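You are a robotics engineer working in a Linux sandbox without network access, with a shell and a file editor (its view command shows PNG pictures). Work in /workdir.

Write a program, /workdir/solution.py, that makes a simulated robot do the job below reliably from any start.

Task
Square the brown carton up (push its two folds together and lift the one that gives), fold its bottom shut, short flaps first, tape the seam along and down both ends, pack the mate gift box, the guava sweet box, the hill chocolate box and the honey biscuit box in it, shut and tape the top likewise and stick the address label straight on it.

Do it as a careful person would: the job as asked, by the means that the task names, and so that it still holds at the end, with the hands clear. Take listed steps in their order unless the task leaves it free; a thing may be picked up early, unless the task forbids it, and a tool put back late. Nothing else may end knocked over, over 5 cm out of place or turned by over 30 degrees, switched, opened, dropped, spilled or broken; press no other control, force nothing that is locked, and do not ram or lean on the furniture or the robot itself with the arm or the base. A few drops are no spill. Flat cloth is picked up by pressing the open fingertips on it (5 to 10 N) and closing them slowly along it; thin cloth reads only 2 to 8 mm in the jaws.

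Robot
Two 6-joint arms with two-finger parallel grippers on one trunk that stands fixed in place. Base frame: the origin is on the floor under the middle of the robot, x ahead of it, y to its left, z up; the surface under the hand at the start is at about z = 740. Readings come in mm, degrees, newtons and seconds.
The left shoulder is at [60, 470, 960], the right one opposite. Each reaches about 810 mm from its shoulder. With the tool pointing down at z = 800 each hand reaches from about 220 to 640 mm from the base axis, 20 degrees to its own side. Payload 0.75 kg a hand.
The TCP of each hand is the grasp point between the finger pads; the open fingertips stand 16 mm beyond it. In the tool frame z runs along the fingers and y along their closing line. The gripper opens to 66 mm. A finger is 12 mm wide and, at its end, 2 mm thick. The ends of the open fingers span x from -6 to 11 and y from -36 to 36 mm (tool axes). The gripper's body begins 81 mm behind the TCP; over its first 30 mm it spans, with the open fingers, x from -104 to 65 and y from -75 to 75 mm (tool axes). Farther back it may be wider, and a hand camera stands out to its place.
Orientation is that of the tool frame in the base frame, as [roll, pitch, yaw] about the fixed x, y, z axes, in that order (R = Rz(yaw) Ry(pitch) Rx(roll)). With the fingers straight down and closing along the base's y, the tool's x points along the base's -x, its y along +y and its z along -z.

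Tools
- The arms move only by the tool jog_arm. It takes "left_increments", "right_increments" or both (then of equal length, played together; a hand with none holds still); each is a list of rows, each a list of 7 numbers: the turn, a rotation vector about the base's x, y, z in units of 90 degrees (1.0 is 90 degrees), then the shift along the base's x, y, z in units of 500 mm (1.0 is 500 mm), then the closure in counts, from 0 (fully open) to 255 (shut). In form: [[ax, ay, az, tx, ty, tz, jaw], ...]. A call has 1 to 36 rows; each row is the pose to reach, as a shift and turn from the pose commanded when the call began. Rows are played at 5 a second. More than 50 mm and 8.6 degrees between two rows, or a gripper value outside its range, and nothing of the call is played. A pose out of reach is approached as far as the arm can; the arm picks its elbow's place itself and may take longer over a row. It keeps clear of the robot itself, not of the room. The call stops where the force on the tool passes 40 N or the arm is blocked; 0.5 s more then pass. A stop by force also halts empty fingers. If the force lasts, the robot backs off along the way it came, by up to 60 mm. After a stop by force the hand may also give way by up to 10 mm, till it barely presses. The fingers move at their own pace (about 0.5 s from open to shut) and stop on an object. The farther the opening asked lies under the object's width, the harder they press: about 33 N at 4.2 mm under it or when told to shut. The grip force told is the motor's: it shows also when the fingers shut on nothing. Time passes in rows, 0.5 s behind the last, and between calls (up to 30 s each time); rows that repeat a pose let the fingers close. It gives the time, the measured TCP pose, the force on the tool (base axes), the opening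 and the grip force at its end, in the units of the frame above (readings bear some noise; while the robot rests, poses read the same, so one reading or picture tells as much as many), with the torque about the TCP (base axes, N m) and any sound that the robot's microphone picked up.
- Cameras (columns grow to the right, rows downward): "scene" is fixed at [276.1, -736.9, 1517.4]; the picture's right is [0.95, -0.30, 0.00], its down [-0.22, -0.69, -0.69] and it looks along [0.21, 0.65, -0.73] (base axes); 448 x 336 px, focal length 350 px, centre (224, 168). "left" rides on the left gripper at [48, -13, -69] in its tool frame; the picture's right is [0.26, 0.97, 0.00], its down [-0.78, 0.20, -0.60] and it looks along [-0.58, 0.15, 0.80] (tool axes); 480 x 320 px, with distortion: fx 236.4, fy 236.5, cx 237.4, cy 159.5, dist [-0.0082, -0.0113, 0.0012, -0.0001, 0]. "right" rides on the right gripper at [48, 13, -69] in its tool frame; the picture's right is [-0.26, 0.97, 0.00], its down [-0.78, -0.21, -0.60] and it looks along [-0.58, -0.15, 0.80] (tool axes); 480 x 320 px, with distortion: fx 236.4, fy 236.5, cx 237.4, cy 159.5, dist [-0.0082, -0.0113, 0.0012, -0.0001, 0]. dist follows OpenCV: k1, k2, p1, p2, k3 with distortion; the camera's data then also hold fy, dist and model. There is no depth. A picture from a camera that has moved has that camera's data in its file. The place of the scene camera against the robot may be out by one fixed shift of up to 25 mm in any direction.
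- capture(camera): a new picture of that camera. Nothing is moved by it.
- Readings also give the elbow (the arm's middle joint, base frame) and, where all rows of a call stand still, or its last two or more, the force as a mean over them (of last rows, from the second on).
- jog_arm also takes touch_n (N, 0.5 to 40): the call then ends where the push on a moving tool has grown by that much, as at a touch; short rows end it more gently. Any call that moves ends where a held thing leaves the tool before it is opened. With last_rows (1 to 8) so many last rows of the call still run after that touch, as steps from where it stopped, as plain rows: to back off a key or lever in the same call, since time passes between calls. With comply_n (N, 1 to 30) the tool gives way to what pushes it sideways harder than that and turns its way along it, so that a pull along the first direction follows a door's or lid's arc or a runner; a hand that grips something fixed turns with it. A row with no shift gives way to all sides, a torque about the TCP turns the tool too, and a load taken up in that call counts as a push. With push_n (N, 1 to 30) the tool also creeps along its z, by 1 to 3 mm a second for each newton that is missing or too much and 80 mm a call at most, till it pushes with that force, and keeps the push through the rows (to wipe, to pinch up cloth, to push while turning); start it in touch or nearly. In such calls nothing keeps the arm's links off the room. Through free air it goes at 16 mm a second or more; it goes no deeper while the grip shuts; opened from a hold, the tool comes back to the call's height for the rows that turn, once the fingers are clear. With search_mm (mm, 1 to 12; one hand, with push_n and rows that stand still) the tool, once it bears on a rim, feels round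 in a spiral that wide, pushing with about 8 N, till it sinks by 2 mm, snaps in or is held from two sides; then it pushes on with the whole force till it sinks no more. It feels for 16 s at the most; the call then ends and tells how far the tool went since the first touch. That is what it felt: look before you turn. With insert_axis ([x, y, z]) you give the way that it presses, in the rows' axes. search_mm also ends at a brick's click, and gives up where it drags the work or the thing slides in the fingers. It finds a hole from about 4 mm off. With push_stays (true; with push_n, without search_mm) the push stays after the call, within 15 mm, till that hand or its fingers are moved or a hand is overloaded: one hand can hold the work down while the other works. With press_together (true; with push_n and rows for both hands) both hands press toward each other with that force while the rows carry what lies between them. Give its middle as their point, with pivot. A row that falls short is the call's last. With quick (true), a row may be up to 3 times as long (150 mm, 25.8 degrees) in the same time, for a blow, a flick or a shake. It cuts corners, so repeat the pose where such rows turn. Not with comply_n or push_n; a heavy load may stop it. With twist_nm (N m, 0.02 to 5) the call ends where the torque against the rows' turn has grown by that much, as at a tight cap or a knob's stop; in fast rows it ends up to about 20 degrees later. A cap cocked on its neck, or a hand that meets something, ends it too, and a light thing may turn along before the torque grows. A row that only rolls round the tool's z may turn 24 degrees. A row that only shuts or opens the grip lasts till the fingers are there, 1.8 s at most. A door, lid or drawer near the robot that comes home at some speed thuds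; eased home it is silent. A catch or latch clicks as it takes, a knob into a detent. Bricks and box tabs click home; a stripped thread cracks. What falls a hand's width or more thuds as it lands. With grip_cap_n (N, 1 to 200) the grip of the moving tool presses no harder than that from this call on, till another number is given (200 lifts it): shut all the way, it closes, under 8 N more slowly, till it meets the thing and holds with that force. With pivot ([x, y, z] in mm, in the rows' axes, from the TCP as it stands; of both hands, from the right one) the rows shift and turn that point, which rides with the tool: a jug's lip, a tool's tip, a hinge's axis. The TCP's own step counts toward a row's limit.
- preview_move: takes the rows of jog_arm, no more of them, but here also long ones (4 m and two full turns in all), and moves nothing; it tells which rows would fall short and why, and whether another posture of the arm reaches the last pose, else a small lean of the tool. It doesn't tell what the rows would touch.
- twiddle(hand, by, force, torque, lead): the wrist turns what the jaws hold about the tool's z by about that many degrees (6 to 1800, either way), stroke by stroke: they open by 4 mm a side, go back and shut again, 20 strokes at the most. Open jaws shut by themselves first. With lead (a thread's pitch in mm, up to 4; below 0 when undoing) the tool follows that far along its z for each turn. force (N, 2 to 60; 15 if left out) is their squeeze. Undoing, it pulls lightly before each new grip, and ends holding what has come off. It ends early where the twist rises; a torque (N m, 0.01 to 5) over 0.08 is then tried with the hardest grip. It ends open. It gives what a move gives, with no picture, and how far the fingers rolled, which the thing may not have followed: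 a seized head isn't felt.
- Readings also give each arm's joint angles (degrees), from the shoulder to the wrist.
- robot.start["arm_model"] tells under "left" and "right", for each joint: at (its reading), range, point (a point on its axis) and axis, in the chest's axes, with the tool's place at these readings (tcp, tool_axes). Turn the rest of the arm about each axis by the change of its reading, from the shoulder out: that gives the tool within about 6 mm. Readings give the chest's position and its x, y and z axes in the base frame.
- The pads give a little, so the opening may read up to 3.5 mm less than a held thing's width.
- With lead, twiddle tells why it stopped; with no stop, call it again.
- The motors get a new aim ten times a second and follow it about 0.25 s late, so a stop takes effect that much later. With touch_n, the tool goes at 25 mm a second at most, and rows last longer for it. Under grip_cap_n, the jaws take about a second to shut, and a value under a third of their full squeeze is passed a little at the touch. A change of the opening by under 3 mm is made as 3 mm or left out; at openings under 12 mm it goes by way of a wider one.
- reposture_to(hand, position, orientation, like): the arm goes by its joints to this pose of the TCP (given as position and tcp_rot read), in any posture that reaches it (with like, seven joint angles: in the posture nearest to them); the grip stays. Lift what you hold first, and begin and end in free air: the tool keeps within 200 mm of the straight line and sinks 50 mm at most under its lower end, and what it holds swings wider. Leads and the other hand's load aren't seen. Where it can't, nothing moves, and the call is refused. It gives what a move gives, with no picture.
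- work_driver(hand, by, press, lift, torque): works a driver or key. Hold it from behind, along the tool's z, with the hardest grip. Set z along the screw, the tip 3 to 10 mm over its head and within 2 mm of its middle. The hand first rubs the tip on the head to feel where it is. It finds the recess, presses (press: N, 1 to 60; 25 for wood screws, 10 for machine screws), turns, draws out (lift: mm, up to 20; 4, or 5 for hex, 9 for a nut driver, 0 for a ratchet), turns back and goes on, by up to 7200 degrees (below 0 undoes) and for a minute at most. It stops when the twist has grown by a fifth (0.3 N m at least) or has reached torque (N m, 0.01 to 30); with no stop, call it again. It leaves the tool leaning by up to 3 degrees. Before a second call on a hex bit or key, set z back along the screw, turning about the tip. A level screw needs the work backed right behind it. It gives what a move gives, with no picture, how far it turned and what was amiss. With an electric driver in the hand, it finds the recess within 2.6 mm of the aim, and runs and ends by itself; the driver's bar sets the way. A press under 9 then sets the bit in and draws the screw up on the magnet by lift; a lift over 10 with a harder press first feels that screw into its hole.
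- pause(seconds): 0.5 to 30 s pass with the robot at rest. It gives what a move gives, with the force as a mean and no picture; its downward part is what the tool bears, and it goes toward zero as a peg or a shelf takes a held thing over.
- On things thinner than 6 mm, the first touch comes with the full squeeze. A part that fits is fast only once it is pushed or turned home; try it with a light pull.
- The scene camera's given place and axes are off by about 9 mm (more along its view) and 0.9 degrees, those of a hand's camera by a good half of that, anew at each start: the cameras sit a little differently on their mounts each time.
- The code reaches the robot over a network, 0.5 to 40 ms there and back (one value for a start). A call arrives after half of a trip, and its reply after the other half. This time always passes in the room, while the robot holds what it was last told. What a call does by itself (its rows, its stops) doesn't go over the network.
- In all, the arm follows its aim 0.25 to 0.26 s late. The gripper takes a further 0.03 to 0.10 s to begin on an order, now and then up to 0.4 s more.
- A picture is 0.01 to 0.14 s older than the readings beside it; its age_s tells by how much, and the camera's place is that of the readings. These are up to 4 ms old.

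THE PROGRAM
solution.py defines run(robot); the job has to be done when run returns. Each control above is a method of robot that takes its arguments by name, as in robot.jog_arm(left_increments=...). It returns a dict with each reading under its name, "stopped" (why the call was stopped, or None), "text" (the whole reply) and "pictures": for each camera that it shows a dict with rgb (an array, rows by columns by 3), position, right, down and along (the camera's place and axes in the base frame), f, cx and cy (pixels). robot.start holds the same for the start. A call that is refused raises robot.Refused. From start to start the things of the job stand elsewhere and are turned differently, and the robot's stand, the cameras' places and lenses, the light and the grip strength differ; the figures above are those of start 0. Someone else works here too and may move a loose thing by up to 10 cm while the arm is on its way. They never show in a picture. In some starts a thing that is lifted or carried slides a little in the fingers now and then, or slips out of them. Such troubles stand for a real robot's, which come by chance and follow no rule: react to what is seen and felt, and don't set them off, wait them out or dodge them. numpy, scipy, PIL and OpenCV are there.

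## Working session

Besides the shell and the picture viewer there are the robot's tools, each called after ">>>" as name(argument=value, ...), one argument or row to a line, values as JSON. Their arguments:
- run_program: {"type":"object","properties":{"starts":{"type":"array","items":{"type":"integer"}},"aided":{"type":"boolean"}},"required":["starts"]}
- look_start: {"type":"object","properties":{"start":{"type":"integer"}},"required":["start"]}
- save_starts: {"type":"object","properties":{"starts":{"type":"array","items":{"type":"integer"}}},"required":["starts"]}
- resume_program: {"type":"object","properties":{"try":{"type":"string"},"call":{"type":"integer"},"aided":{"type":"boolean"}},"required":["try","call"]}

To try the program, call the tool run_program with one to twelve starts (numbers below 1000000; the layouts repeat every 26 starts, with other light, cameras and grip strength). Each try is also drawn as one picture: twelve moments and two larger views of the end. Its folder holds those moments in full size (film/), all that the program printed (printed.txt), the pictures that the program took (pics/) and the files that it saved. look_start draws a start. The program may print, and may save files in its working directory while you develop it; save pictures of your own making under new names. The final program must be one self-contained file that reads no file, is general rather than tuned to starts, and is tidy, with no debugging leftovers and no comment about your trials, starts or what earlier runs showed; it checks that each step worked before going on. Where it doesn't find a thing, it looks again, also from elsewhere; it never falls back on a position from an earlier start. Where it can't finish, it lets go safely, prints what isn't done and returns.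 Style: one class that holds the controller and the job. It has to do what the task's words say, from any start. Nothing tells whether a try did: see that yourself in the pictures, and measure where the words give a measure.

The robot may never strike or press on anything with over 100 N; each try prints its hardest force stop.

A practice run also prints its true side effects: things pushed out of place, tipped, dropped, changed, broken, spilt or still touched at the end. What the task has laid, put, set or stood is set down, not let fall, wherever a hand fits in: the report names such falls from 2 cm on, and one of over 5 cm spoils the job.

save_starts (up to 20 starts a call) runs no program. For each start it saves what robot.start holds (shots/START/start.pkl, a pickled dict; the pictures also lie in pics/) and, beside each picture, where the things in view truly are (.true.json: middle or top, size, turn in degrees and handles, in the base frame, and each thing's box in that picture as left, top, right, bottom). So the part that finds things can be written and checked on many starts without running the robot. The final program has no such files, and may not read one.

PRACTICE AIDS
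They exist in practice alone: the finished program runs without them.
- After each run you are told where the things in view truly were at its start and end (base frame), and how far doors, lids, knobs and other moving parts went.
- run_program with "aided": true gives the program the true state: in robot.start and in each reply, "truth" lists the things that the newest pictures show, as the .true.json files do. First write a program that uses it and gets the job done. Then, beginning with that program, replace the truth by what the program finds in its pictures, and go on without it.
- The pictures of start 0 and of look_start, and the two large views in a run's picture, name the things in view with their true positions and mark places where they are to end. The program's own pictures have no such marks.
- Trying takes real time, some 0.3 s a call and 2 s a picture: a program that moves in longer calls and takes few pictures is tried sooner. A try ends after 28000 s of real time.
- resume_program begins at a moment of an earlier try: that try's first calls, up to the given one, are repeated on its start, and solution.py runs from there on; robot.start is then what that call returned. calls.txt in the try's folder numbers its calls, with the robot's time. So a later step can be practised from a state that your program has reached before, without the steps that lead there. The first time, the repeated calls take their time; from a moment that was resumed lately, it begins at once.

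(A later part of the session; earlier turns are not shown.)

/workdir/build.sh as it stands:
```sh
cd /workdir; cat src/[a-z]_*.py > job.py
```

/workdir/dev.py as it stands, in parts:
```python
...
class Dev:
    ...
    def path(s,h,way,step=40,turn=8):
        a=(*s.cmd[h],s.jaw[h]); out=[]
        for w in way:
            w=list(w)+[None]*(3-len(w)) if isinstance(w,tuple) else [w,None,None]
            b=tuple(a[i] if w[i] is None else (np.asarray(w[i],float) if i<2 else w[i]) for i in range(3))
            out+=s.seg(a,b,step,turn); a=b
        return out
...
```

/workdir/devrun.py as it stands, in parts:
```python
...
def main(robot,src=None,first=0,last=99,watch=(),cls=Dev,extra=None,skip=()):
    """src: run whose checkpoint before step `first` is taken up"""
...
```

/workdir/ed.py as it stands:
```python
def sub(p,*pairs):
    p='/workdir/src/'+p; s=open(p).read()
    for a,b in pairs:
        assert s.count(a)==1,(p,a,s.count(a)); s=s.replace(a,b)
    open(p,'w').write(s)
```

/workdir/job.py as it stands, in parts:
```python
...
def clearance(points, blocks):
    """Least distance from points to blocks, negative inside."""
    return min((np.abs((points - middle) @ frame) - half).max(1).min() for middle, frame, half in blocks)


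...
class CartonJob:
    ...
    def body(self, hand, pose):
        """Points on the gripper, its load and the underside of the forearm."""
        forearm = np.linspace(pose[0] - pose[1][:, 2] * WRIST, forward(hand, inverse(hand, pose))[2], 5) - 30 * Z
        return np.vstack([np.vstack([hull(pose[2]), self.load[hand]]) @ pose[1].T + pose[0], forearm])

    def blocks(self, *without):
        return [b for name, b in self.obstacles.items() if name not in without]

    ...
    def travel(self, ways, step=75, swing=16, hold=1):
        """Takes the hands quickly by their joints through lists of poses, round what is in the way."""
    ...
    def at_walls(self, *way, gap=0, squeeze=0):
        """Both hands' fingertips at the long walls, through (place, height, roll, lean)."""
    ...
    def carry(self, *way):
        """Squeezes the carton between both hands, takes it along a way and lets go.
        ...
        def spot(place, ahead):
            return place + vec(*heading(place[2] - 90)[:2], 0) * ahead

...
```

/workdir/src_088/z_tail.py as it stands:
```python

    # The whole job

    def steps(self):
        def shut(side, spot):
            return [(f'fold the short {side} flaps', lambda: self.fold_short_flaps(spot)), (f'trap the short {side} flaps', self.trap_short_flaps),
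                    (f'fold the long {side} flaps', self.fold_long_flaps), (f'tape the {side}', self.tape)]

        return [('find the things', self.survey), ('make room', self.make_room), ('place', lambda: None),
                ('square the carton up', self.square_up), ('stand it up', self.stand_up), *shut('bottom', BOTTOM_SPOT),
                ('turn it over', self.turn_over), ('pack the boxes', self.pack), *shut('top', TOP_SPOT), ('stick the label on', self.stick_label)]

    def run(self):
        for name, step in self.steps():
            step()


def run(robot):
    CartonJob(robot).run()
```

```bash
cd /workdir; cat src/g_tape.py src/h_pack.py src/i_label.py src/z_tail.py
```

```text
    # Taping

    def on_handle(self, up, opening):
        """The right hand on the handle of the gun where it lies."""
        frame = turn(Z * self.gun[2])
        return vec(*self.gun[:2], TABLE + 29 + up) + frame @ HANDLE, frame @ turn(Y * -36) @ turn(X * 180), opening

    def rolling(self, distance, up, tilt, aside=0):
        """The right hand with the gun's roller at a place by the seam, and its handle raised by `tilt`."""
        middle, along, across = self.frame()
        frame = np.column_stack([-along * cos(tilt) - Z * sin(tilt), Z * cos(tilt) - along * sin(tilt), -across])
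        roller = middle + distance * along + aside * across + (up + 2) * Z
        return roller + frame @ (GUN_GRIP - ROLLER), frame @ GUN_SAG, 0

    def take_gun(self, near):
        """Looks closely at the gun and lifts it by its handle."""
        for _ in range(6):
            if self.gun is None:
                self.search(RIGHT, 'tape gun', lambda views: self.seek_gun(views, self.cells[..., 1] < near[1] + 280), near)
            before = self.gun
            self.travel({RIGHT: [self.on_handle(140, OPEN)]})
            if not self.seek_gun([self.look(RIGHT)], np.linalg.norm(self.cells[..., :2] - before[:2], axis=2) < 240):
                self.gun = None
            elif norm(self.gun[:2] - before[:2]) < 25 and abs(wrap(self.gun[2] - before[2])) < 12:
                self.go(RIGHT, self.on_handle(42, 56))
                self.settle([RIGHT])
                self.go(RIGHT, self.on_handle(0, 56), step=15)
                self.settle([RIGHT], tries=1)
                self.grip([RIGHT], 0)
                if self.holds(RIGHT, 23, 3) and not self.go(RIGHT, *(self.on_handle(up, 0) for up in (10, 22, 36, 52, 70, 95, 120, 145, 170))):
                    self.load[RIGHT] = (GUN_HULL - GUN_GRIP) @ GUN_SAG
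                    del self.obstacles['gun']
                    return
                self.go(RIGHT, self.on_handle(0, 0), self.on_handle(0, 56), self.on_handle(60, 56), step=15)
        raise RuntimeError('the tape gun is not to be gripped')

    def has_gun(self, stop=None):
        if stop == 'slip' or not self.holds(RIGHT, 23, 4):
            self.load[RIGHT] = np.zeros((0, 3))
        return len(self.load[RIGHT]) > 0

    def bring_gun(self, pose, left):
        """Carries the gun to a pose, and the left hand to another; if it has slipped out, it is picked up again."""
        for _ in range(3):
            if not self.has_gun():
                self.gun, near = None, self.tips(RIGHT)
                self.go(RIGHT, shifted(self.goal[RIGHT], 50 * Z, OPEN))
                self.travel({LEFT: [self.resting(LEFT)]})
                self.take_gun(near)
            if self.has_gun(self.travel({RIGHT: [pose], LEFT: [left]}, step=55, swing=12)):
                return
        raise RuntimeError('the tape gun keeps slipping out')

    def put_gun(self):
        for _ in range(3):
            self.gun = self.gun_home
            self.bring_gun(self.on_handle(170, 0), self.resting(LEFT))
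            self.gun = self.gun_home
            if self.has_gun(self.go(RIGHT, self.on_handle(75, 0))):
                break
        self.go(RIGHT, self.on_handle(0, 0), step=12, hold=1)
        self.load[RIGHT] = np.zeros((0, 3))
        self.grip([RIGHT], 56)
        self.go(RIGHT, self.on_handle(110, 56), step=28)
        self.obstacles['gun'] = block((*self.gun[:2], TABLE), self.gun[2], (307, 125, 58))

    def astride(self, up):
        """The left hand with a fingertip on each long flap."""
        middle, along, _ = self.frame()
        return tips_at(middle + 62 * along + (up + 2) * Z, leaning(-along, (along, 38)), OPEN)

    def beside_seam(self, up):
        """The left hand with both fingertips on the back flap, clear of the tape."""
        middle, along, across = self.frame()
        return tips_at(middle + 20 * along + 70 * across + (up + 2) * Z, leaning(across, (across, 45)), 56)

    def roll(self, *way, step=10, **options):
        """Takes the gun through places as `rolling` has them; returns the sounds that it made."""
        self.heard = ''
        if self.has_gun():
            self.has_gun(self.go(RIGHT, *(self.rolling(*place) for place in way), step=step, swing=4, **options))
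        return self.heard

    def lay_tape(self, press, tab):
        """Rolls tape up the far end, along the seam and down the near end, while the left hand holds the carton.

        Tape only takes where the roller bears on the card, so the roller is aimed `press` into the end walls,
        where it is to run for the length of `tab`. Returns whether the tape was heard to run off all the way."""
        far, low, whole = press - 136, 13 - tab, False
        self.bring_gun(self.rolling(-175, 30, 86, -60), self.astride(75))
        self.go(LEFT, self.astride(40), self.astride(-14), step=15)
        if self.tips(LEFT)[2] > self.carton.rim + 20:
            raise RuntimeError('the long flaps do not go down')
        self.roll((-160, -10, 86), (-158, low, 86), step=30)
        self.roll((far, low, 86, 6), hold=1)
        if self.roll((far, low / 2, 85, 6), (far - 4, 0, 84, 6), step=8).endswith('rip'):
            top = self.roll((-112, 15, 76, 3), (-98, 16, 66), (-70, 8, 58))
            self.go(LEFT, self.astride(15), shifted(self.astride(40), 40 * self.frame()[2]), self.beside_seam(35), swing=8)
            self.go(LEFT, self.beside_seam(-14), step=14)
            top += self.roll((-30, 7, 54, -3), (40, 6, 48, -3), (114, 6, 36, -3), step=14)
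            level = self.lag(RIGHT)[2]
            for edge in range(124, 165, 5):
                top += self.roll((edge, 6, 34, -3), step=7)
                if self.lag(RIGHT)[2] > level + 5:
                    break
            near, low = edge + 4 - press, 24 - tab
            wall = self.roll((edge - 3, 3, 33), (near + 8, 0, 32), (near, -4, 32), (near, low, 32), step=7)
            whole = 'rip' in top and 'snap' not in top and wall.startswith('heard: rip')
            self.roll((near, low, 42), (near + 14, low, 50), (edge + 6, low, 54), step=7)
            self.roll((165, -20, 58), (175, 10, 58), (175, 70, 58), (175, 70, 58, -100), step=25)
        else:
            self.roll((-160, 0, 86), (-175, 30, 86, -60), step=25)
        self.go(LEFT, shifted(self.goal[LEFT], 65 * Z))
        return whole

    def tape_seen(self, views):
        """Whether the seam is orange from end to end: as red as the card beside it, but less blue."""
        middle, along, across = self.frame()
        points = middle + 2 * Z + np.linspace(-105, 105, 15)[:, None] * along + vec(0, -58, 58)[:, None, None] * across
        orange = False
        for view in views:
            seam, *card = np.log(sample(view.rgb, self.project(view, points)) + 8)
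            red, _, blue = (seam - np.median(np.vstack(card), 0)).T
            orange = orange | (red > -.3) & (red - blue > .2)
        return orange.mean() > .7

    def tape(self, tab):
        self.take_gun(vec(450, -520, TABLE))
        self.gun_home = self.gun
        taped = any(self.lay_tape(press, tab) for press in (33, 38, 42))
        self.put_gun()
        views = self.overview()
        self.see_carton(views, (90, 90, 90, 90))
        if not (taped and self.tape_seen(views)):
            raise RuntimeError('the tape does not lie all along the seam')

    # Turning the carton over and packing it

    def at_walls(self, *way, gap=0, squeeze=0):
        """Both hands' fingertips at the long walls, through (place, height, roll, lean)."""
        ways = {h: [] for h in HANDS}
        for hand, ((x, y, yaw), z, roll, lean) in itertools.product(HANDS, way):
            out, up = -SIDE[hand] * heading(yaw), turn(heading(yaw) * roll) @ Z
            point = vec(x, y, z) + (HALF_WIDTH + 3 + 6 * abs(sin(lean)) + gap) * out
            ways[hand].append(pressing(hand, tips_at(point, axes(-out * cos(lean) - up * sin(lean), up), OPEN), -squeeze * out))
        return ways

    def carry(self, *way):
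        """Squeezes the carton between both hands, takes it along a way and lets go.

        The fingertips only hold while they stand square to the walls."""
        self.move(self.at_walls(way[0], gap=16), step=25)
        self.move(self.at_walls(way[0], squeeze=3), step=12)
        for stage in way:
            stop = self.move(self.at_walls(stage, squeeze=17), step=15, swing=7)
            if stop or norm(self.tips(LEFT) - self.tips(RIGHT)) < 2 * HALF_WIDTH - 15:
                raise RuntimeError('the carton has slipped')
        self.move(self.at_walls(way[-1], gap=16), step=12)

    def turn_over(self):
        """Rolls the carton onto its end and on onto its taped bottom."""
        if self.make_room():
            self.see_carton(self.overview())

        def spot(place, ahead):
            return place + vec(*heading(place[2] - 90)[:2], 0) * ahead

        start, end = spot(self.carton.place, 20), vec(*TURN_SPOT)
        self.travel(self.at_walls((start, 935, 0, 10), gap=55))
        self.carry((start, 905, 0, 4), (start, 935, 0, 2), (spot(end, 45), 972, -30, 0), (spot(end, 15), 968, -60, 0),
                   (end, 930, -90, 0), (end, 882, -90, 0))
        start, end = spot(end, 54), spot(vec(*PACK_SPOT), -14)
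        self.carry((start, 884, -90, 0), (start, 915, -100, 0), (start, 925, -135, 0), (end, 890, -180, -4),
                   (end, 840, -180, -8), (end, 821, -180, -20))
        self.move(self.at_walls((end, 900, -180, -30), gap=70))
        self.note_carton(TABLE + WALL + 3, (*PACK_SPOT, 0, 0, 0, 0, 0))
        self.see_carton(self.overview())

    def in_carton(self, name, end, height, tilt=0):
        """The left hand with a box whose underside is at a height over its stack's place."""
        middle, along, _ = self.frame()
        distance, lean, offset = STACKS[name]
        box = SimpleNamespace(foot=vec(*(middle + distance * along)[:2], height), yaw=yaw_of(along), size=self.boxes[name].size)
        position, tool, _ = self.box_grip(box, 1, lean, offset)
        return position, turn(along * tilt) @ tool, 0

    def pack_box(self, name):
        """Tries to set a box on its stack in the carton; returns whether it lies there."""
        ends = self.packing_ends(name, self.boxes[name])
        if not ends:
            if not self.park(name, False):
                raise RuntimeError(f'the {name} is out of reach')
            return False
        end = min(ends, key=lambda e: abs(wrap(yaw_of(heading(self.boxes[name].yaw) * e) - 175)))
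        if not self.take_box(LEFT, name, end, *STACKS[name][1:]):
            return False
        height = TABLE + 7 + sum(self.boxes[n].size[2] for n in self.packed if STACKS[n] == STACKS[name])
        over = self.carton.rim + FLAP + 20
        tilt = next((a for a in (0, 6, 12) if leeway(LEFT, self.in_carton(name, 1, over, a)) > 4), 18)
        if not self.carried(LEFT, name, self.travel({LEFT: [raised(self.goal[LEFT]), self.in_carton(name, 1, over, tilt)]}, step=55, swing=14)):
            return False
        self.go(LEFT, self.in_carton(name, 1, over - 70, tilt / 2), self.in_carton(name, 1, over - 110), step=22)
        self.settle([LEFT])
        self.go(LEFT, self.in_carton(name, 1, height - 3), step=14, hold=1)
        if self.lag(LEFT)[2] < -20:
            raise RuntimeError(f'the {name} does not go into the carton')
        self.put_box(LEFT)
        self.go(LEFT, *(shifted(self.in_carton(name, 1, z, a), 0, OPEN) for z, a in ((over - 110, 0), (over - 70, tilt / 2), (over, tilt))))
        return True

    def pack(self):
        for name in BOXES:
            if not any(self.pack_box(name) for _ in range(6)):
                raise RuntimeError(f'the {name} is not to be packed')
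            self.packed.append(name)
        self.see_carton(self.overview())

    # The label

    def at_label(self, middle, yaw, slant, opening, back=0):
        """The left jaws on the free end of a level label, which they come at from the side by `slant`."""
        way = heading(yaw - slant)
        point = middle - 45 * heading(yaw) + 18 * heading(yaw + 90) - back * way
        return tips_at(point, axes(way * cos(20) - Z * sin(20), np.cross(way, Z)), opening)

    def on_top(self, distance, up, opening):
        """The right fingertips on the label."""
        middle, along, across = self.frame()
        return tips_at(middle + distance * along + 40 * across + (up + 2) * Z, leaning(-Z, (-across, 29)), opening)

    def take_label(self):
        """Peels the label off its feeder; returns the slant at which it is held."""
        self.search(LEFT, 'label', self.seek_label, vec(600, 100, TABLE) if self.label is None else self.label)
        middle, yaw = vec(*self.label[:2], TABLE + LABEL_HEIGHT), self.label[2]
        slant = next((a for a in (55, 62, 70, 78) if leeway(LEFT, self.at_label(middle, yaw, a, 0), True) > 6), 55)
        self.repose(LEFT, self.at_label(middle + 60 * Z, yaw, slant, 32, 70), True)
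        self.go(LEFT, self.at_label(middle, yaw, slant, 32, 45))
        self.settle([LEFT], 1.5)
        self.go(LEFT, self.at_label(middle, yaw, slant, 32), step=12)
        self.settle([LEFT], 1.5, 1)
        self.grip([LEFT], 0)
        self.go(LEFT, *(self.at_label(middle - back * heading(yaw) + up * Z, yaw, slant, 0)
                        for back, up in ((10, 20), (20, 50), (40, 90), (80, 160))), step=12)
        return slant

    def see_label(self, views, middle, yaw, droop):
        """How far the label's middle and yaw are from those given; None if it is not seen near them."""
        guess = vec(*(middle - LABEL[0] / 2 * heading(yaw)), yaw, droop)
        values, _, agree = self.fit(views, lambda v: [('white', label_shape(*v))], guess, (15, 15, 2, 10, 1 + droop / 5), (16, 10, 6, 4))
        shift = values[:3] + LABEL[0] / 2 * heading(values[3]) - middle
        return (shift * (1, 1, 0), values[3] - yaw) if agree > .35 else None

    def stick_label(self):
        """Lays the label on the back flap, its hanging end first, and smooths it down by spreading the right fingers."""
        def over(distance, up, opening=0, back=0):
            return self.at_label(spot + distance * along + up * Z, yaw, slant, opening, back)

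        middle, along, across = self.frame()
        spot, yaw = middle + 42 * across + 2 * Z, yaw_of(-along)
        for _ in range(3):
            slant = self.take_label()
            self.move({LEFT: [over(-12, 150), over(-12, 95)],
                       RIGHT: [self.resting(RIGHT), watching(RIGHT, middle - 110 * across + 330 * Z, spot + 60 * Z)]})
            self.settle([LEFT], 1.5)
            if miss := self.see_label([self.look(RIGHT)], spot - 12 * along + 95 * Z, yaw, 58):
                break
            self.go(LEFT, over(-12, 150, OPEN, 60))
        else:
            raise RuntimeError('the label does not come off its feeder')
        spot, yaw = spot - miss[0] * (norm(miss[0]) > 7), yaw - miss[1] * (abs(miss[1]) > 3)
        self.go(LEFT, over(-10, 45), over(0, 12), step=9)
        self.travel({RIGHT: [self.on_top(-24, 70, 4)]})
        self.go(RIGHT, self.on_top(-24, 20, 4), self.on_top(-24, -5, 4), step=14)
        self.go(RIGHT, self.on_top(-24, -5, 60), hold=2)
        self.go(LEFT, over(0, 12, 14), over(0, 12, 14, 40), step=8)
        self.go(LEFT, over(0, 70, 14, 110))
        self.go(RIGHT, self.on_top(-24, 15, 60), self.on_top(0, 15, 4), self.on_top(22, 15, 4), self.on_top(22, -5, 4), step=14, hold=1)
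        self.go(RIGHT, self.on_top(22, -5, 60), hold=2)
        self.go(RIGHT, self.on_top(22, 80, 60))
        self.repose(LEFT, self.resting(LEFT), False)
        views = self.overview()
        self.see_carton(views)
        middle, along, across = self.frame()
        miss = self.see_label(views, middle + 42 * across + 2 * Z, yaw_of(-along), 0)
        if not miss or abs(miss[1]) > 8:
            raise RuntimeError('the label does not lie straight on the carton')

    # The whole job

    def steps(self):
        def shut(side, spot, tab):
            return [(f'fold the short {side} flaps', lambda: self.fold_short_flaps(spot)),
                    (f'fold the long {side} flaps', self.fold_long_flaps), (f'tape the {side}', lambda: self.tape(tab))]

        return [('find the things', self.survey), ('make room', self.make_room), ('square the carton up', self.square_up),
                ('stand it up', self.stand_up), *shut('bottom', BOTTOM_SPOT, 60), ('turn it over', self.turn_over),
                ('pack the boxes', self.pack), *shut('top', TOP_SPOT, 47), ('stick the label on', self.stick_label)]

    def let_go(self):
        """Sets down what the hands hold, and draws them back."""
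        if self.gun_home is not None and self.has_gun():
            self.put_gun()
        for hand in HANDS:
            if len(self.load[hand]):
                position, tool, _ = self.pose(hand)
                self.go(hand, shifted(self.goal[hand], (TABLE - (self.load[hand] @ tool.T + position)[:, 2].min()) * Z), step=10, touch_n=12)
        self.grip(HANDS, OPEN)
        self.move({h: [shifted(backed(self.pose(h), 50), 60 * Z, OPEN)] for h in HANDS})

    def run(self):
        steps = self.steps()
        for k, (_, step) in enumerate(steps):
            try:
                step()
            except (RuntimeError, self.robot.Refused) as trouble:
                print(f'Stopped: {trouble}. Not done: ' + ', '.join(name for name, _ in steps[k:]) + '.')
                with contextlib.suppress(RuntimeError, self.robot.Refused):
                    self.let_go()
                return
        print('The carton is packed, taped and labelled.')


def run(robot):
    CartonJob(robot).run()
```

```bash
cd /workdir; cat devrun.py lg.py vw.py crop.py off.py ed.py mall.sh; cat mock.py
```

```text
"""development wrapper: logging, checkpoints, resume"""
import sys,os,time,pickle,glob,traceback,re
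sys.path.insert(0,'/workdir')
import numpy as np, cv2
import job
from job import *
np.set_printoptions(precision=1,suppress=True,linewidth=220)
LOG=open('log.txt','w'); REC=open('rec.pkl','wb')
def log(*a): print(*a,file=LOG,flush=True)
def say(*a): print(*a); log(*a)
class Link:
    more=None
    def __init__(s,robot,n=0): s.r=robot; s.start=robot.start; s.Refused=robot.Refused; s.n=n; s.truth={}; s.wall={}; s.fresh={}; s.note(robot.start)
    def note(s,r):
        s.fresh={t['name']:t for t in r.get('truth') or []}; s.truth.update(s.fresh)
    def __getattr__(s,name):
        def call(**kw):
            t=time.time(); r=getattr(s.r,name)(**kw); s.n+=1; s.wall[name]=s.wall.get(name,0)+time.time()-t; s.note(r); return r
        return call
    def brief(s):
        f=s.fresh; out=[]
        for k in ('brown carton','brown carton back wall'):
            if k in f: out.append('%s %s %s %s'%(k[13:] or 'front',f[k]['centre'],f[k].get('yaw',''),f[k].get('tilt','')))
        out+=['%s %.0f'%(''.join(w[0] for w in n.split()[2:]),t['now']) for n,t in sorted(f.items()) if 'now' in t]
        if s.more: out+=['%s %s %s %s'%(k.split()[0],f[k]['centre'],f[k].get('yaw',''),f[k].get('tilt','')) for k in f if re.search(s.more,k)]
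        return ' '.join(out)
def where():
    return '>'.join('%s:%d'%(f.name,f.lineno) for f in traceback.extract_stack() if f.filename.endswith('job.py') and f.name not in('go','move','grip','send','run'))[-60:]
class Dev(CartonJob):
    watch=()
    def send(self,rows,**o):
        r=super().send(rows,**o); w=where()
        extra=[l for l in self.now['text'].split('\n') if not l.startswith(('left_','right_','chest','time_s','left joints','right joints','stops so far','truth'))]
        log('#%d t%.0f %s rows %d'%(self.robot.n,self.now['time_s'],w,max(map(len,rows.values()))),*['| %s tips %s lag %s F %s w %.1f q %s'%(h[0],self.tips(h),self.lag(h),self.force(h),self.read(h)[2],self.joints(h).round().astype(int)) for h in rows],[e[:150] for e in extra] or '')
        if any(re.search(k,w) for k in self.watch): self.peek()
        elif self.robot.fresh and not w.startswith(('survey','make_room')): log('      T',self.robot.brief(),self.gunlog())
        for h in rows: pickle.dump((h,self.robot.n,self.command[h],self.joints(h),self.now[h+'_force'],self.now[h+'_moment'],r),REC); REC.flush()
        return r
    def peek(self,cam='scene'):
        P=self.robot.capture(camera=cam)['pictures'][cam]; cv2.imwrite('p%03d.png'%self.robot.n,P['rgb'][...,::-1]); log('      P%d'%self.robot.n,self.robot.brief(),self.gunlog())
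    def gunlog(self):
        T=self.robot.truth; g=self.robot.fresh.get('red tape gun')
        if not g or not len(self.load[RIGHT]) or self.gun_home is None or self.carton is None: return ''
        F=self.pose(RIGHT)[1]@GUN_SAG.T; o=self.pose(RIGHT)[0]-F@GUN_GRIP; gy=F[:,1]; gc=vec(*g['centre'])
        for _ in range(4): gx=unit(gc-vec(*g['handles'][0])-17*gy); gy=unit(gy-gx*(gx@gy))
        b=heading(self.carton.place[2]+wrap(T['brown carton']['yaw']+90-self.carton.place[2],180)); a=np.cross(Z,b); c=(vec(*T['brown carton']['centre'])+vec(*T['brown carton back wall']['centre']))/2; c[2]=self.carton.rim+2
        B=np.array([a,b,Z]); tilt=lambda x:yaw_of((-x@a,-x[2]))
        return 'roller %s tilt %.0f skew %s read %s %.0f'%(B@(gc+141.5*gx-50.5*gy-c),tilt(gx),57.3*(B@np.cross(gx,gy))[::2],B@(o+F@ROLLER-c),tilt(F[:,0]))
    def view_of(self,hand,shot,joints,pose):
        pickle.dump(dict(hand=hand,shot=shot,joints=joints,pose=pose,truth=self.robot.fresh,fault=self.fault,tint=dict(self.table_tint)),open('v%03d.pkl'%self.robot.n,'wb'))
        v=super().view_of(hand,shot,joints,pose); v.n=self.robot.n; log('#%d look'%v.n,hand,where(),self.robot.brief()); return v
    def fit(self,views,model,guess,*a,**k):
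        r=super().fit(views,model,guess,*a,**k); log('   fit',where(),vec(*guess),'->',r[0],'sd',r[1],'agree %.2f'%r[2])
        for v in views:
            if not hasattr(v,'im'): v.im=cv2.resize(np.uint8(v.rgb[...,::-1]),None,fx=1.5,fy=1.5)
            if len(views)>2 and (len(guess)<7 and k.get('calibrate') or len(guess)==4): continue
            for c,F in model(r[0]): cv2.polylines(v.im,[np.int32(np.clip(q*1.5+.25,-3000,3000)*8) for q in self.project(v,F)],True,(255,255,0) if r[2]>.6 else (255,0,255),1,cv2.LINE_AA,3)
            cv2.imwrite('f%03d.png'%v.n,v.im)
        return r
def startno(): return int(os.getcwd().split('start')[-1])
def main(robot,src=None,first=0,last=99,watch=(),cls=Dev,extra=None,skip=()):
    """src: run whose checkpoint before step `first` is taken up"""
    link=Link(robot); j=cls(link); j.watch=watch
    if src is not None:
        n,state=pickle.load(open(glob.glob('/workdir/runs/%03d_start%d/ck%02d.pkl'%(src,startno(),first))[0],'rb')); j.__dict__.update(state); link.n=n; j.watch=watch
    t0=time.time(); steps=j.steps()
    def check(k):
        pickle.dump((link.n,{a:b for a,b in j.__dict__.items() if a!='robot'}|{'now':{a:b for a,b in j.now.items() if a not in('pictures','truth')}}),open('ck%02d.pkl'%k,'wb'))
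    try:
        for k in range(first,min(last+1,len(steps))):
            if k in skip: continue
            check(k); link.more={1:'box',2:'box',8:'box',12:'address'}.get(k); say('== step %d %s: call %d, sim %.0f, wall %.0f'%(k,steps[k][0],link.n,j.now['time_s'],time.time()-t0)); steps[k][1]()
        check(k+1); say('== end: call %d, sim %.0f, wall %.0f'%(link.n,j.now['time_s'],time.time()-t0),{a:round(b) for a,b in link.wall.items()})
        if extra: extra(j)
    except Exception as e:
        say('FAILED at call',link.n,traceback.format_exc()[-700:]); j.peek()
    return j
import sys,glob,re
# lg.py RUN[_START] [first call] [last call]
a=sys.argv[1].split('_'); f=glob.glob('/workdir/runs/%03d_start%s/log.txt'%(int(a[0]),a[1] if len(a)>1 else '*'))[0]
lo=int(sys.argv[2]) if len(sys.argv)>2 else 0; hi=int(sys.argv[3]) if len(sys.argv)>3 else 10**9; n=0
Q=len(sys.argv)>4
for l in open(f):
    m=re.match(r'#(\d+)',l)
    if m: n=int(m.group(1))
    if not lo<=n<=hi: continue
    l=l.rstrip()
    if not Q: l=re.sub(r' q \[[^\]]*\]','',l)
    l=re.sub(r'(-?\d+)\.\d?(?=[ \],])',lambda m:str(round(float(m.group(0)))),l); l=re.sub(r' +',' ',l).replace('[ ','[').replace(' ]',']')
    l=re.sub(r'\S*>(\w+:\d+>\w+:\d+)',r'\1',l); l=re.sub(r'>(travel|look|follow|settle):\d+',r'>\1',l); l=re.sub(r' back wall \[[^\]]*\]','',l); l=l.replace('rows ','r').replace(' tips','').replace(',','')
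    if len(sys.argv)<=4 or sys.argv[4]!='f': l=re.sub(r' ([bflr]tf (-?0|1|2)|[blr]w (88|92)|[lr]bf 90)\b','',l); l=re.sub(r'\w+:\d+><genexpr>:\d+>','',l)
    if ' look ' in l: l=l.split('>look')[0]
    print(l[:250])
import sys,cv2,numpy as np,glob
# usage: vw.py run cols scale name1 name2 ...   (names ending with ~ are turned by 180)
def main(run,cols,scale,names,out='view/a.png'):
    import os
    if os.path.exists(out): os.remove(out)
    R=glob.glob('/workdir/runs/%03d_%s'%(int(run.split('_')[0]),'start'+run.split('_')[1] if '_' in run else '*'))[0]+'/'
    fs=[]
    for n in names:
        fl=n.endswith('~'); n=n.rstrip('~')
        fs+=[(f,fl) for f in sorted(glob.glob(R+n+'.png'))]
    ims=[]
    for f,fl in fs:
        i=cv2.imread(f)
        if fl: i=np.ascontiguousarray(i[::-1,::-1])
        i=cv2.resize(i,None,fx=scale,fy=scale,interpolation=cv2.INTER_CUBIC if scale>1 else cv2.INTER_AREA)
        cv2.putText(i,f.split('/')[-1][:-4],(3,14),cv2.FONT_HERSHEY_SIMPLEX,0.5,(0,255,255),1); ims.append(i)
    h=max(i.shape[0] for i in ims); w=max(i.shape[1] for i in ims)
    M=np.zeros(((len(ims)+cols-1)//cols*h,cols*w,3),np.uint8)
    for k,i in enumerate(ims):
        r,c=divmod(k,cols); M[r*h:r*h+i.shape[0],c*w:c*w+i.shape[1]]=i
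    cv2.imwrite(out,M)
if __name__=='__main__': main(sys.argv[1],int(sys.argv[2]),float(sys.argv[3]),sys.argv[4:])
import sys,cv2,numpy as np,glob
# crop.py RUN cols scale x0 y0 x1 y1 names..
run=sys.argv[1]; R=glob.glob('/workdir/runs/%03d_%s'%(int(run.split('_')[0]),'start'+run.split('_')[1] if '_' in run else '*'))[0]+'/'
cols=int(sys.argv[2]); sc=float(sys.argv[3]); x0,y0,x1,y1=map(int,sys.argv[4:8]); ims=[]
for n in sys.argv[8:]:
  for f in sorted(glob.glob(R+n+'.png')):
    i=cv2.resize(cv2.imread(f)[y0:y1,x0:x1],None,fx=sc,fy=sc,interpolation=cv2.INTER_CUBIC); cv2.putText(i,f.split('/')[-1][:-4],(3,14),cv2.FONT_HERSHEY_SIMPLEX,0.5,(0,255,255),1); ims.append(i)
while len(ims)%cols: ims.append(ims[0]*0)
cv2.imwrite('/workdir/view/a.png',np.vstack([np.hstack(ims[k:k+cols]) for k in range(0,len(ims),cols)]))
"""offline helpers: rebuild views from a run"""
import sys,glob,pickle; sys.path.insert(0,'/workdir')
from job import *
np.set_printoptions(precision=1,suppress=True,linewidth=200)
def rdir(r):
    a=str(r).split('_'); return glob.glob('/workdir/runs/%03d_start%s/'%(int(a[0]),a[1] if len(a)>1 else '*'))[0]
class R0: start=pickle.load(open('/workdir/shots/0/start.pkl','rb'))
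def load(r,*ns):
    j=CartonJob(R0); V=[]
    for n in ns:
        d=pickle.load(open(rdir(r)+'v%03d.pkl'%n,'rb')); j.fault=d['fault']; j.table_tint=dict(d['tint']); v=j.view_of(d['hand'],d['shot'],d['joints'],d['pose']); v.truth=d['truth']; V.append(v)
    return j,V
COL=dict(card=(40,90,160),table=(60,110,60),hidden=(50,50,50),white=(255,255,255),red=(0,0,255),orange=(0,160,255),yellow=(0,255,255),purple=(200,0,160),green=(0,255,0))
def draw(j,v,parts,sc=1.5,reach=4):
    m=np.zeros(v.rgb.shape,np.uint8)
    for k in ('table','orange','card','hidden','white','red','yellow','purple','green'): m[v.masks[k]>.5]=COL[k]
    ims=[cv2.resize(np.uint8(np.clip(v.rgb[...,::-1]*1.3,0,255)),None,fx=sc,fy=sc),cv2.resize(m,None,fx=sc,fy=sc,interpolation=0)]
    for c,Q in parts:
        e=j.edges(v,c,Q,reach)
        for im in ims:
            cv2.polylines(im,[np.int32(np.clip(q*sc+.25,-3000,3000)*8) for q in j.project(v,Q)],True,(255,255,0),1,cv2.LINE_AA,3)
            if e:
                for p in e.found: cv2.circle(im,tuple(np.int32(p*sc+.5).tolist()),2,(255,0,255),-1)
        if e: print('found',len(e.found),'expected',e.expected)
    return np.hstack(ims)
def show(ims): cv2.imwrite('/workdir/view/a.png',np.vstack(ims))
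def sub(p,*pairs):
    p='/workdir/src/'+p; s=open(p).read()
    for a,b in pairs:
        assert s.count(a)==1,(p,a,s.count(a)); s=s.replace(a,b)
    open(p,'w').write(s)
cd /workdir; seq 0 25 | xargs -P 2 -I{} sh -c 'python3 mock.py {} > /tmp/m{}.txt'
"""kinematic dry run of job.py: python3 mock.py START..."""
import sys,pickle,json,traceback,time
sys.path.insert(0,'/workdir')
from job import *
import job
np.set_printoptions(precision=0,suppress=True,linewidth=200)
def where(): return '>'.join('%s:%d'%(f.name,f.lineno) for f in traceback.extract_stack() if f.filename.endswith('job.py') and f.name not in('go','move','grip','send','run','<lambda>','<genexpr>'))[-70:]
def truth(s):
    T={}
    for k in (s,):
        for c in ['scene','left','right']:
            for t in json.load(open(f'/workdir/shots/{k}/pics/000_{c}.true.json'))['things']: T[t['name']]=t
    return T
from scipy.spatial import cKDTree
def _box(x,y,d): return np.array(list(itertools.product(*[np.linspace(a,b,2+int((b-a)/9)) for a,b in (x,y,d)])))
_fix=np.vstack([_box((-22,22),(-78,78),(90,121)),_box((-125,-22),(-25,25),(109,156)),_box((42,65),(-22,22),(83,110)),_box((-30,30),(-30,30),(121,240))])
def dense(pose):
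    F=[(x*(6+.4*min(d,57)),sd*(pose[2]/2+y*(2+.5*min(d,57))),d) for d in range(0,80,8) for x in (-1,0,1) for y in (0,1) for sd in (-1,1)]
    return (np.vstack([F,_fix])*(1,1,-1)+Z*16)@pose[1].T+pose[0]
def hands(a,b):
    A,B=dense(a),dense(b); d,i=cKDTree(A).query(B); k=d.argmin(); return d[k]-20,'left part',(A[i[k]]-a[0])@a[1],'right part',(B[k]-b[0])@b[1],'left at',a[0]
class Rob:
    class Refused(Exception): pass
    def __init__(s,n):
        s.start=pickle.load(open(f'/workdir/shots/{n}/start.pkl','rb')); s.r={k:v for k,v in s.start.items() if k!='pictures'}; s.t=0; s.calls=0; s.pics=0; s.j=None; s.seen=set()
        s.cmd={h:(vec(*s.r[h+'_position'])+Z*8,np.diag([-1.,1,-1]),66) for h in HANDS}
    def warn(s,kind,*a):
        w=where()
        if '_gun:' in w and kind in('right gun','right table'): return
        if (w,kind) not in s.seen: s.seen.add((w,kind)); print('  ',w,kind,*a)
    def put(s,h,pose,q):
        p=nudged(h,pose,q,sag(q)); s.cmd[h]=pose
        s.r[h+'_position']=p[0]; s.r[h+'_tcp_rot']=Rotation.from_matrix(p[1]).as_euler('xyz',degrees=True); s.r[h+'_grip_width']=pose[2]; s.r[h+'_joint angles']=np.insert(q,2,0)
    def out(s): s.calls+=1; return dict(s.r,stopped=None,text="heard: rip",time_s=s.t)
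    def jog_arm(s,**kw):
        c0=dict(s.cmd); hs=[h for h in HANDS if h+'_increments' in kw]; n=len(kw[hs[0]+'_increments']); worst={}
        for k in range(n):
            for h in hs:
                w=np.array(kw[h+'_increments'][k]); pose=(c0[h][0]+w[3:6]*500,turn(w[:3]*90)@c0[h][1],66*(1-w[6]/255)); f=3 if kw.get('quick') else 1
                assert steps(s.cmd[h],pose,50*f,8.6*f)<=1,'row too long'
                q0=np.delete(s.r[h+'_joint angles'],2); fl=min((False,True),key=lambda f:np.abs(inverse(h,pose,f)-q0).sum()); q=inverse(h,pose,fl)
                def note(kind,v,*a):
                    if v<0 and v<worst.get(kind,(0,))[0]: worst[kind]=(round(v),)+a
                note(h+' reach',leeway(h,pose,fl)-1.5,pose[0],q); note(h+' jump',60-np.abs(q-q0).max(),q0,q)
                s.put(h,pose,q); P=s.j.body(h,pose)
                for name,b in s.j.obstacles.items():
                    if name=='table': note(h+' table',clearance(P[8:],[b])+6,pose[0])
                    elif 'take_box' in where() and 'box' in name: pass
                    elif name!='carton' or kw.get('quick'): note(h+' '+name,clearance(P,[b])+(0 if name!='carton' else 6),pose[0])
            if norm(s.cmd[LEFT][0]-s.cmd[RIGHT][0])<400: note('hands',*hands(s.cmd[LEFT],s.cmd[RIGHT]))
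        for k,v in worst.items(): s.warn(k,*v)
        s.t+=n*.2+.5; return s.out()
    def reposture_to(s,hand,position,orientation,like):
        pose=(vec(*position),Rotation.from_euler('xyz',orientation,degrees=True).as_matrix(),s.cmd[hand][2]); q=np.delete(like,2)
        if leeway(hand,pose,q[4]<0)<2: s.warn('repost reach',q)
        s.put(hand,pose,q); s.t+=4; return s.out()
    def pause(s,seconds): s.t+=seconds; return s.out()
import os; RETRY=os.environ.get('RETRY')
class Dry(CartonJob):
    def look(self,hand): self.robot.pics+=1; return SimpleNamespace(hand=hand)
    def holds(self,*a): return True
    def lag(self,hand): return -heading(self.flat[2])*20 if 'pinch_folds' in where() and 'settle' not in where() else np.zeros(3)
    def tips(self,hand,side=0):
        p=super().tips(hand,side)
        if 'turn_over' in where(): p=p-SIDE[hand]*Y*50
        if 'raise_fold' in where() and hand==RIGHT: p=p+heading(self.flat[2])*18
        if 'pinch_folds' in where(): p[2]=max(p[2],TABLE); p=p+heading(self.flat[2])*18*(hand==RIGHT and p[2]>744)
        return p
    def cover(self,views,shape,guess,strides): return vec(*guess)
    def fit(self,views,model,guess,spread,*a,**k): return vec(*guess),np.zeros(len(guess)),1
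    def seek_box(self,name,views,*a): return self.boxes.get(name)
    def lay_tape(self,*p): super().lay_tape(*p); return p[0]>35 or not RETRY
    def tape_seen(self,v): return True
    def seek_gun(self,*a): return True
    def seek_label(self,*a): return True
    def study(self,views):
        T=self.T
        if 'brown carton' in T: c=T['brown carton']; self.flat=vec(*(vec(*c['centre'])-122*heading(c['yaw']))[:2],c['yaw'])
        else: c=T['brown carton back wall']; self.flat=vec(*(vec(*c['centre'])-292*heading(-90))[:2],-90)
        for n,(col,size) in BOXES.items():
            t=T.get(n,dict(centre=(400,290,0),yaw=0)); self.note_box(n,SimpleNamespace(foot=vec(*t['centre'][:2],TABLE),yaw=t['yaw'],size=size))
        t=T['address label']; self.label=vec(*t['centre'][:2],t['yaw']+90)
        self.note_label()
        t=T.get('red tape gun',dict(centre=(460,self.flat[1]-540,0),yaw=15)); self.gun=vec(*t['centre'][:2],t['yaw']); self.obstacles['gun']=block((*self.gun[:2],TABLE),self.gun[2],(307,125,58))
        x,y=self.cells[...,0],self.cells[...,1]; self.tabletop=(x>215)&(x<760)&(y<480); self.keep_free=self.body(LEFT,self.at_folds(*self.flat_spot(-90))[LEFT]); self.floor=self.tabletop&((self.cells-vec(*self.flat[:2],TABLE))@heading(self.flat[2])<0)
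if __name__=='__main__':
  for n in map(int,sys.argv[1:]):
    r=Rob(n); j=Dry(r); r.j=j; j.T=truth(n); print('start',n); out=[]
    try:
        for name,step in j.steps():
            t,c=r.t,time.process_time(); step(); name=='make room' and print('   ',[(*b.foot[:2].astype(int).tolist(),int(b.yaw),j.well_placed(k,b)) for k,b in j.boxes.items()]); name[:6]=='square' and print('    flat',j.flat,round(j.flat_cost(*j.flat))); out.append('%s %.0f+%.0f'%(name.split()[0]+name.split()[-1][:3],r.t-t,time.process_time()-c))
    except Exception as e: print('  FAILED',name,repr(e),where() or traceback.format_exc()[-400:] if not isinstance(e,RuntimeError) else '')
    print('   t %.0f calls %d pics %d'%(r.t,r.calls,r.pics),'; '.join(out))
```

```bash
cd /workdir; sed -i 's/        for name,step in j.steps():/        for k_,(name,step) in enumerate(j.steps()):\n            if os.environ.get("SKIP") and 7<=k_<12: continue/' mock.py; SKIP=1 python3 mock.py 3 13; python3 mock.py 9 16 18 25 | cut -c1-220; ls runs | tail -5; cat runs/072_start0/calls.txt | tail -2; ls -la --time-style=full-iso runs/072_start*/ | head -30
```

```text
start 3
    [(555, 165, 90, True), (330, 165, 90, True), (345, 300, 90, True), (465, 150, 90, True)]
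    flat [395. -15. -83.] 1
   fold_long_flaps:1224>trap_short_flaps:1214 hands -3 left part [ -4.  78. -74.] right part [-22.  78. -97.] left at [286. -67. 938.]
   stick_label:1495 left reach -6 [ 358.   -6. 1098.] [ 48.   8.  98. -99. -28. 179.]
   stick_label:1495 right reach -15 [ 362. -150. 1201.] [ 43.  28.  19.  10. 125.  -4.]
   t 253 calls 144 pics 36 findthi 8+1; makeroo 43+1; squareup 46+4; standup 19+0; foldfla 14+0; foldfla 24+1; tapebot 64+1; stickon 35+0
start 13
    [(555, 270, 75, True), (309, 264, -138, True), (490, 172, -16, True), (434, 314, -30, True)]
    flat [395.  55. -90.] 6
   fold_long_flaps:1224>trap_short_flaps:1214 hands -1 left part [ -4.  78. -74.] right part [ -22.   78. -105.] left at [286. -67. 943.]
   tape:1363>lay_tape:1331 hands -1 left part [  22.   78. -105.] right part [-6.  2. 16.] left at [350. -20. 989.]
   stick_label:1495 left reach -6 [ 361.  -10. 1094.] [ 48.   9.  98. -99. -28. 179.]
   stick_label:1495 right reach -9 [ 363. -150. 1195.] [ 43.  26.  26.   9. 122.  -5.]
   t 210 calls 110 pics 30 findthi 8+1; makeroo 10+0; squareup 35+2; standup 19+0; foldfla 14+0; foldfla 25+1; tapebot 65+1; stickon 35+0
start 9
    [(495, 270, 90, True), (378, 274, -16, True), (270, 285, 75, True), (369, 173, -35, True)]
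    flat [388. -45. -90.] 4
   fold_long_flaps:1224>trap_short_flaps:1214 hands -1 left part [ -4.  78. -74.] right part [-22.  78. -97.] left at [285. -66. 940.]
   turn_over:1403>carry:1385 left feeder -11 [439.  12. 912.]
   turn_over:1403>carry:1386 left feeder -6 [434.   5. 912.]
   fold_long_flaps:1224>trap_short_flaps:1219 hands -1 left part [16. 14. -8.] right part [-28.  63. -40.] left at [306. -45. 903.]
   stick_label:1494>take_label:1474 left label -1 [496. 132. 827.]
   t 411 calls 230 pics 44 findthi 8+1; makeroo 21+0; squareup 35+2; standup 19+0; foldfla 14+0; foldfla 25+1; tapebot 65+1; turnove 29+1; packbox 59+1; foldfla 13+0; foldfla 25+1; tapetop 64+1; stickon 35+0
start 16
    [(315, 345, 90, True), (417, 314, -87, True), (510, 330, 90, True), (285, 195, 105, True)]
   square_up:1079>pinch_folds:1039 left feeder -2 [362.  56. 755.]
   square_up:1079>pinch_folds:1042 left feeder -2 [362.  56. 755.]
    flat [360.  35. -90.] 84
   tape:1363>lay_tape:1331 hands 0 left part [  22.   78. -105.] right part [-6.  2. 16.] left at [348. -19. 989.]
   turn_over:1403>carry:1385 left feeder -14 [438.  13. 915.]
   turn_over:1403>carry:1385 left label -2 [443.  25. 926.]
   turn_over:1403>carry:1386 left feeder -14 [433.   5. 915.]
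   fold_long_flaps:1224>trap_short_flaps:1214 hands 0 left part [  4.  78. -74.] right part [ -22.   78. -105.] left at [305. -69. 861.]
   fold_long_flaps:1224>trap_short_flaps:1220 hands -1 left part [ 0. 14. -8.] right part [-22.  78. -74.] left at [305. -44. 906.]
   stick_label:1494>take_label:1474 left label -2 [440. 208. 824.]
   t 425 calls 238 pics 45 findthi 8+1; makeroo 32+1; squareup 35+2; standup 20+0; foldfla 14+0; foldfla 24+1; tapebot 65+1; turnove 29+0; packbox 61+1; foldfla 13+0; foldfla 25+1; tapetop 64+1; stickon 36+0
start 18
   make_room:935>park:921>travel:490 left label -4 [446. 134. 850.]
    [(360, 285, 75, True), (318, 157, 76, True), (510, 225, 90, True), (420, 150, 90, True)]
    flat [360. -65. -90.] 46
   fold_long_flaps:1224>trap_short_flaps:1214 hands -1 left part [ -4.  78. -74.] right part [ -22.   78. -105.] left at [285. -67. 941.]
   turn_over:1403>carry:1385 left feeder -4 [445.  24. 923.]
   turn_over:1403>carry:1385 left label -1 [445.  24. 923.]
   turn_over:1403>carry:1386 left feeder -11 [435.   5. 913.]
   fold_long_flaps:1224>trap_short_flaps:1219 hands -1 left part [16. 14. -8.] right part [-28.  63. -40.] left at [306. -45. 904.]
   fold_long_flaps:1224>trap_short_flaps:1220 hands -1 left part [-16.  14.  -8.] right part [-22.  78. -74.] left at [306. -45. 904.]
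   stick_label:1494>take_label:1474 left label -1 [489. 107. 827.]
   t 425 calls 238 pics 45 findthi 8+1; makeroo 33+1; squareup 35+2; standup 19+0; foldfla 14+0; foldfla 24+1; tapebot 65+1; turnove 29+1; packbox 61+1; foldfla 13+0; foldfla 25+1; tapetop 64+1; stickon 35+0
start 25
    [(315, 300, 90, True), (300, 165, 90, True), (420, 330, 90, True), (425, 213, 172, True)]
    flat [381. -15. -90.] 2
   fold_long_flaps:1224>trap_short_flaps:1214 hands -1 left part [ -4.  78. -74.] right part [ -22.   78. -105.] left at [285. -66. 940.]
   turn_over:1403>carry:1385 left feeder -17 [439.  13. 912.]
   turn_over:1403>carry:1385 left label -4 [444.  25. 922.]
   turn_over:1403>carry:1386 left feeder -11 [434.   5. 912.]
   fold_long_flaps:1224>trap_short_flaps:1219 hands -1 left part [16. 14. -8.] right part [-28.  63. -40.] left at [306. -44. 903.]
   fold_long_flaps:1224>trap_short_flaps:1220 hands 0 left part [-16.  14.  -8.] right part [-22.  78. -74.] left at [306. -44. 903.]
   stick_label:1494>take_label:1474 left label -2 [481. 162. 826.]
   t 435 calls 247 pics 46 findthi 8+1; makeroo 45+1; squareup 36+2; standup 19+0; foldfla 14+0; foldfla 24+1; tapebot 65+1; turnove 29+0; packbox 60+1; foldfla 13+0; foldfla 25+1; tapetop 64+1; stickon 35+0
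084_start0
085_start0
086_start0
087_start0
088_start0
55 66.4 s jog_arm
56 67.3 s jog_arm
runs/072_start0/:
total 1796
drwxr-xr-x  4 agent agent    4096 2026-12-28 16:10:15.938851654 +0000 .
drwxr-xr-x 92 agent agent    4096 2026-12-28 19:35:27.783301642 +0000 ..
-rw-r--r--  1 agent agent     991 1970-01-01 00:00:00.000000000 +0000 calls.txt
drwxr-xr-x  2 agent agent    4096 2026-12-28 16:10:15.930851654 +0000 film
-rw-r--r--  1 agent agent 1681705 1970-01-01 00:00:00.000000000 +0000 film.png
-rw-r--r--  1 agent agent  129097 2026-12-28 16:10:01.311420844 +0000 fric.pkl
-rw-r--r--  1 agent agent       0 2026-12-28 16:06:43.566843892 +0000 log.txt
drwxr-xr-x  2 agent agent    4096 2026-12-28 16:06:43.259336749 +0000 pics
-rw-r--r--  1 agent agent       0 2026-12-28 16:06:43.255952659 +0000 printed.txt
-rw-r--r--  1 agent agent    1064 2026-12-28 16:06:42.688113093 +0000 solution.py

runs/072_start4/:
total 1628
drwxr-xr-x  4 agent agent    4096 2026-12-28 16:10:28.906852128 +0000 .
drwxr-xr-x 92 agent agent    4096 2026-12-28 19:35:27.783301642 +0000 ..
-rw-r--r--  1 agent agent     991 1970-01-01 00:00:00.000000000 +0000 calls.txt
drwxr-xr-x  2 agent agent    4096 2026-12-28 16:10:28.898852128 +0000 film
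-rw-r--r--  1 agent agent 1510894 1970-01-01 00:00:00.000000000 +0000 film.png
-rw-r--r--  1 agent agent  129094 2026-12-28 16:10:13.485400399 +0000 fric.pkl
-rw-r--r--  1 agent agent       0 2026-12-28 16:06:46.006843981 +0000 log.txt
drwxr-xr-x  2 agent agent    4096 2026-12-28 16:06:45.789842528 +0000 pics
-rw-r--r--  1 agent agent       0 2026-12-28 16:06:45.784691439 +0000 printed.txt
-rw-r--r--  1 agent agent    1064 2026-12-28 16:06:45.226397822 +0000 solution.py
```

```bash
cd /workdir; python3 - <<'E'
from ed import sub
sub('g_tape.py',("""        self.travel(self.at_walls((start, 935, 0, 10), gap=55))
        self.carry((start, 905, 0, 4), (start, 935, 0, 2), (spot(end, 45), 972, -30, 0), (spot(end, 15), 968, -60, 0),
                   (end, 930, -90, 0), (end, 882, -90, 0))
""","""        self.travel(self.at_walls((start, 935, 0, 14), gap=55))
        grip = [(start, 905, 0, 4)]
        if clearance(self.body(LEFT, self.at_walls(*grip, gap=16)[LEFT][0]), self.blocks('carton')) < 6:
            grip = [(start, 911, 0, 12), (spot(end, 20), 907, 0, 5)]
        self.carry(*grip, (grip[-1][0], 935, 0, 2), (spot(end, 45), 972, -30, 0), (spot(end, 15), 968, -60, 0),
                   (end, 930, -90, 0), (end, 882, -90, 0))
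"""))
E
sh build.sh; python3 mock.py 9 16 18 25 | cut -c1-220 | grep -v hands
cat > solution.py <<'E'
import sys; sys.path.insert(0,'/workdir')
from devrun import *
def run(robot): main(robot,last=7,watch=('square_up:\\d+$','stand_up:\\d+$','fold_short_flaps:\\d+$','fold_long_flaps:\\d+$','turn_over:\\d+$'))
E
```

```text
start 9
    [(495, 270, 90, True), (378, 274, -16, True), (270, 285, 75, True), (369, 173, -35, True)]
    flat [388. -45. -90.] 4
   turn_over:1403>carry:1385 left feeder -11 [439.  12. 912.]
   turn_over:1403>carry:1386 left feeder -6 [434.   5. 912.]
   stick_label:1494>take_label:1474 left label -1 [496. 132. 827.]
   t 411 calls 230 pics 44 findthi 8+1; makeroo 21+0; squareup 35+2; standup 19+0; foldfla 14+0; foldfla 25+1; tapebot 65+1; turnove 29+0; packbox 59+1; foldfla 13+0; foldfla 25+1; tapetop 64+1; stickon 35+0
start 16
    [(315, 345, 90, True), (417, 314, -87, True), (510, 330, 90, True), (285, 195, 105, True)]
   square_up:1079>pinch_folds:1039 left feeder -2 [362.  56. 755.]
   square_up:1079>pinch_folds:1042 left feeder -2 [362.  56. 755.]
    flat [360.  35. -90.] 84
   turn_over:1403>carry:1385 left feeder -14 [438.  13. 915.]
   turn_over:1403>carry:1385 left label -2 [443.  25. 926.]
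   turn_over:1403>carry:1386 left feeder -14 [433.   5. 915.]
   stick_label:1494>take_label:1474 left label -2 [440. 208. 824.]
   t 425 calls 238 pics 45 findthi 8+1; makeroo 32+1; squareup 35+2; standup 20+0; foldfla 14+0; foldfla 24+1; tapebot 65+1; turnove 29+0; packbox 61+1; foldfla 13+0; foldfla 25+1; tapetop 64+1; stickon 36+0
start 18
   make_room:935>park:921>travel:490 left label -4 [446. 134. 850.]
    [(360, 285, 75, True), (318, 157, 76, True), (510, 225, 90, True), (420, 150, 90, True)]
    flat [360. -65. -90.] 46
   turn_over:1403>carry:1385 left feeder -4 [445.  24. 923.]
   turn_over:1403>carry:1385 left label -1 [445.  24. 923.]
   turn_over:1403>carry:1386 left feeder -11 [435.   5. 913.]
   stick_label:1494>take_label:1474 left label -1 [489. 107. 827.]
   t 425 calls 238 pics 45 findthi 8+1; makeroo 33+1; squareup 35+2; standup 19+0; foldfla 14+0; foldfla 24+1; tapebot 65+1; turnove 29+1; packbox 61+1; foldfla 13+0; foldfla 25+1; tapetop 64+1; stickon 35+0
start 25
    [(315, 300, 90, True), (300, 165, 90, True), (420, 330, 90, True), (425, 213, 172, True)]
    flat [381. -15. -90.] 2
   turn_over:1403>carry:1385 left feeder -17 [439.  13. 912.]
   turn_over:1403>carry:1385 left label -4 [444.  25. 922.]
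   turn_over:1403>carry:1386 left feeder -11 [434.   5. 912.]
   stick_label:1494>take_label:1474 left label -2 [481. 162. 826.]
   t 435 calls 247 pics 46 findthi 8+1; makeroo 45+1; squareup 36+2; standup 19+0; foldfla 14+0; foldfla 24+1; tapebot 65+1; turnove 29+1; packbox 60+1; foldfla 13+0; foldfla 25+1; tapetop 64+1; stickon 35+0
Traceback (most recent call last):
  File "<stdin>", line 2, in <module>
  File "/workdir/ed.py", line 4, in sub
    assert s.count(a)==1,(p,a,s.count(a)); s=s.replace(a,b)
           ^^^^^^^^^^^^^
AssertionError: ('/workdir/src/g_tape.py', '        self.travel(self.at_walls((start, 935, 0, 10), gap=55))\n        self.carry((start, 905, 0, 4), (start, 935, 0, 2), (spot(end, 45), 972, -30, 0), (spot(end, 15), 968, -60, 0),\n                   (end, 930, -90, 0), (end, 882, -90, 0))\n', 0)
```

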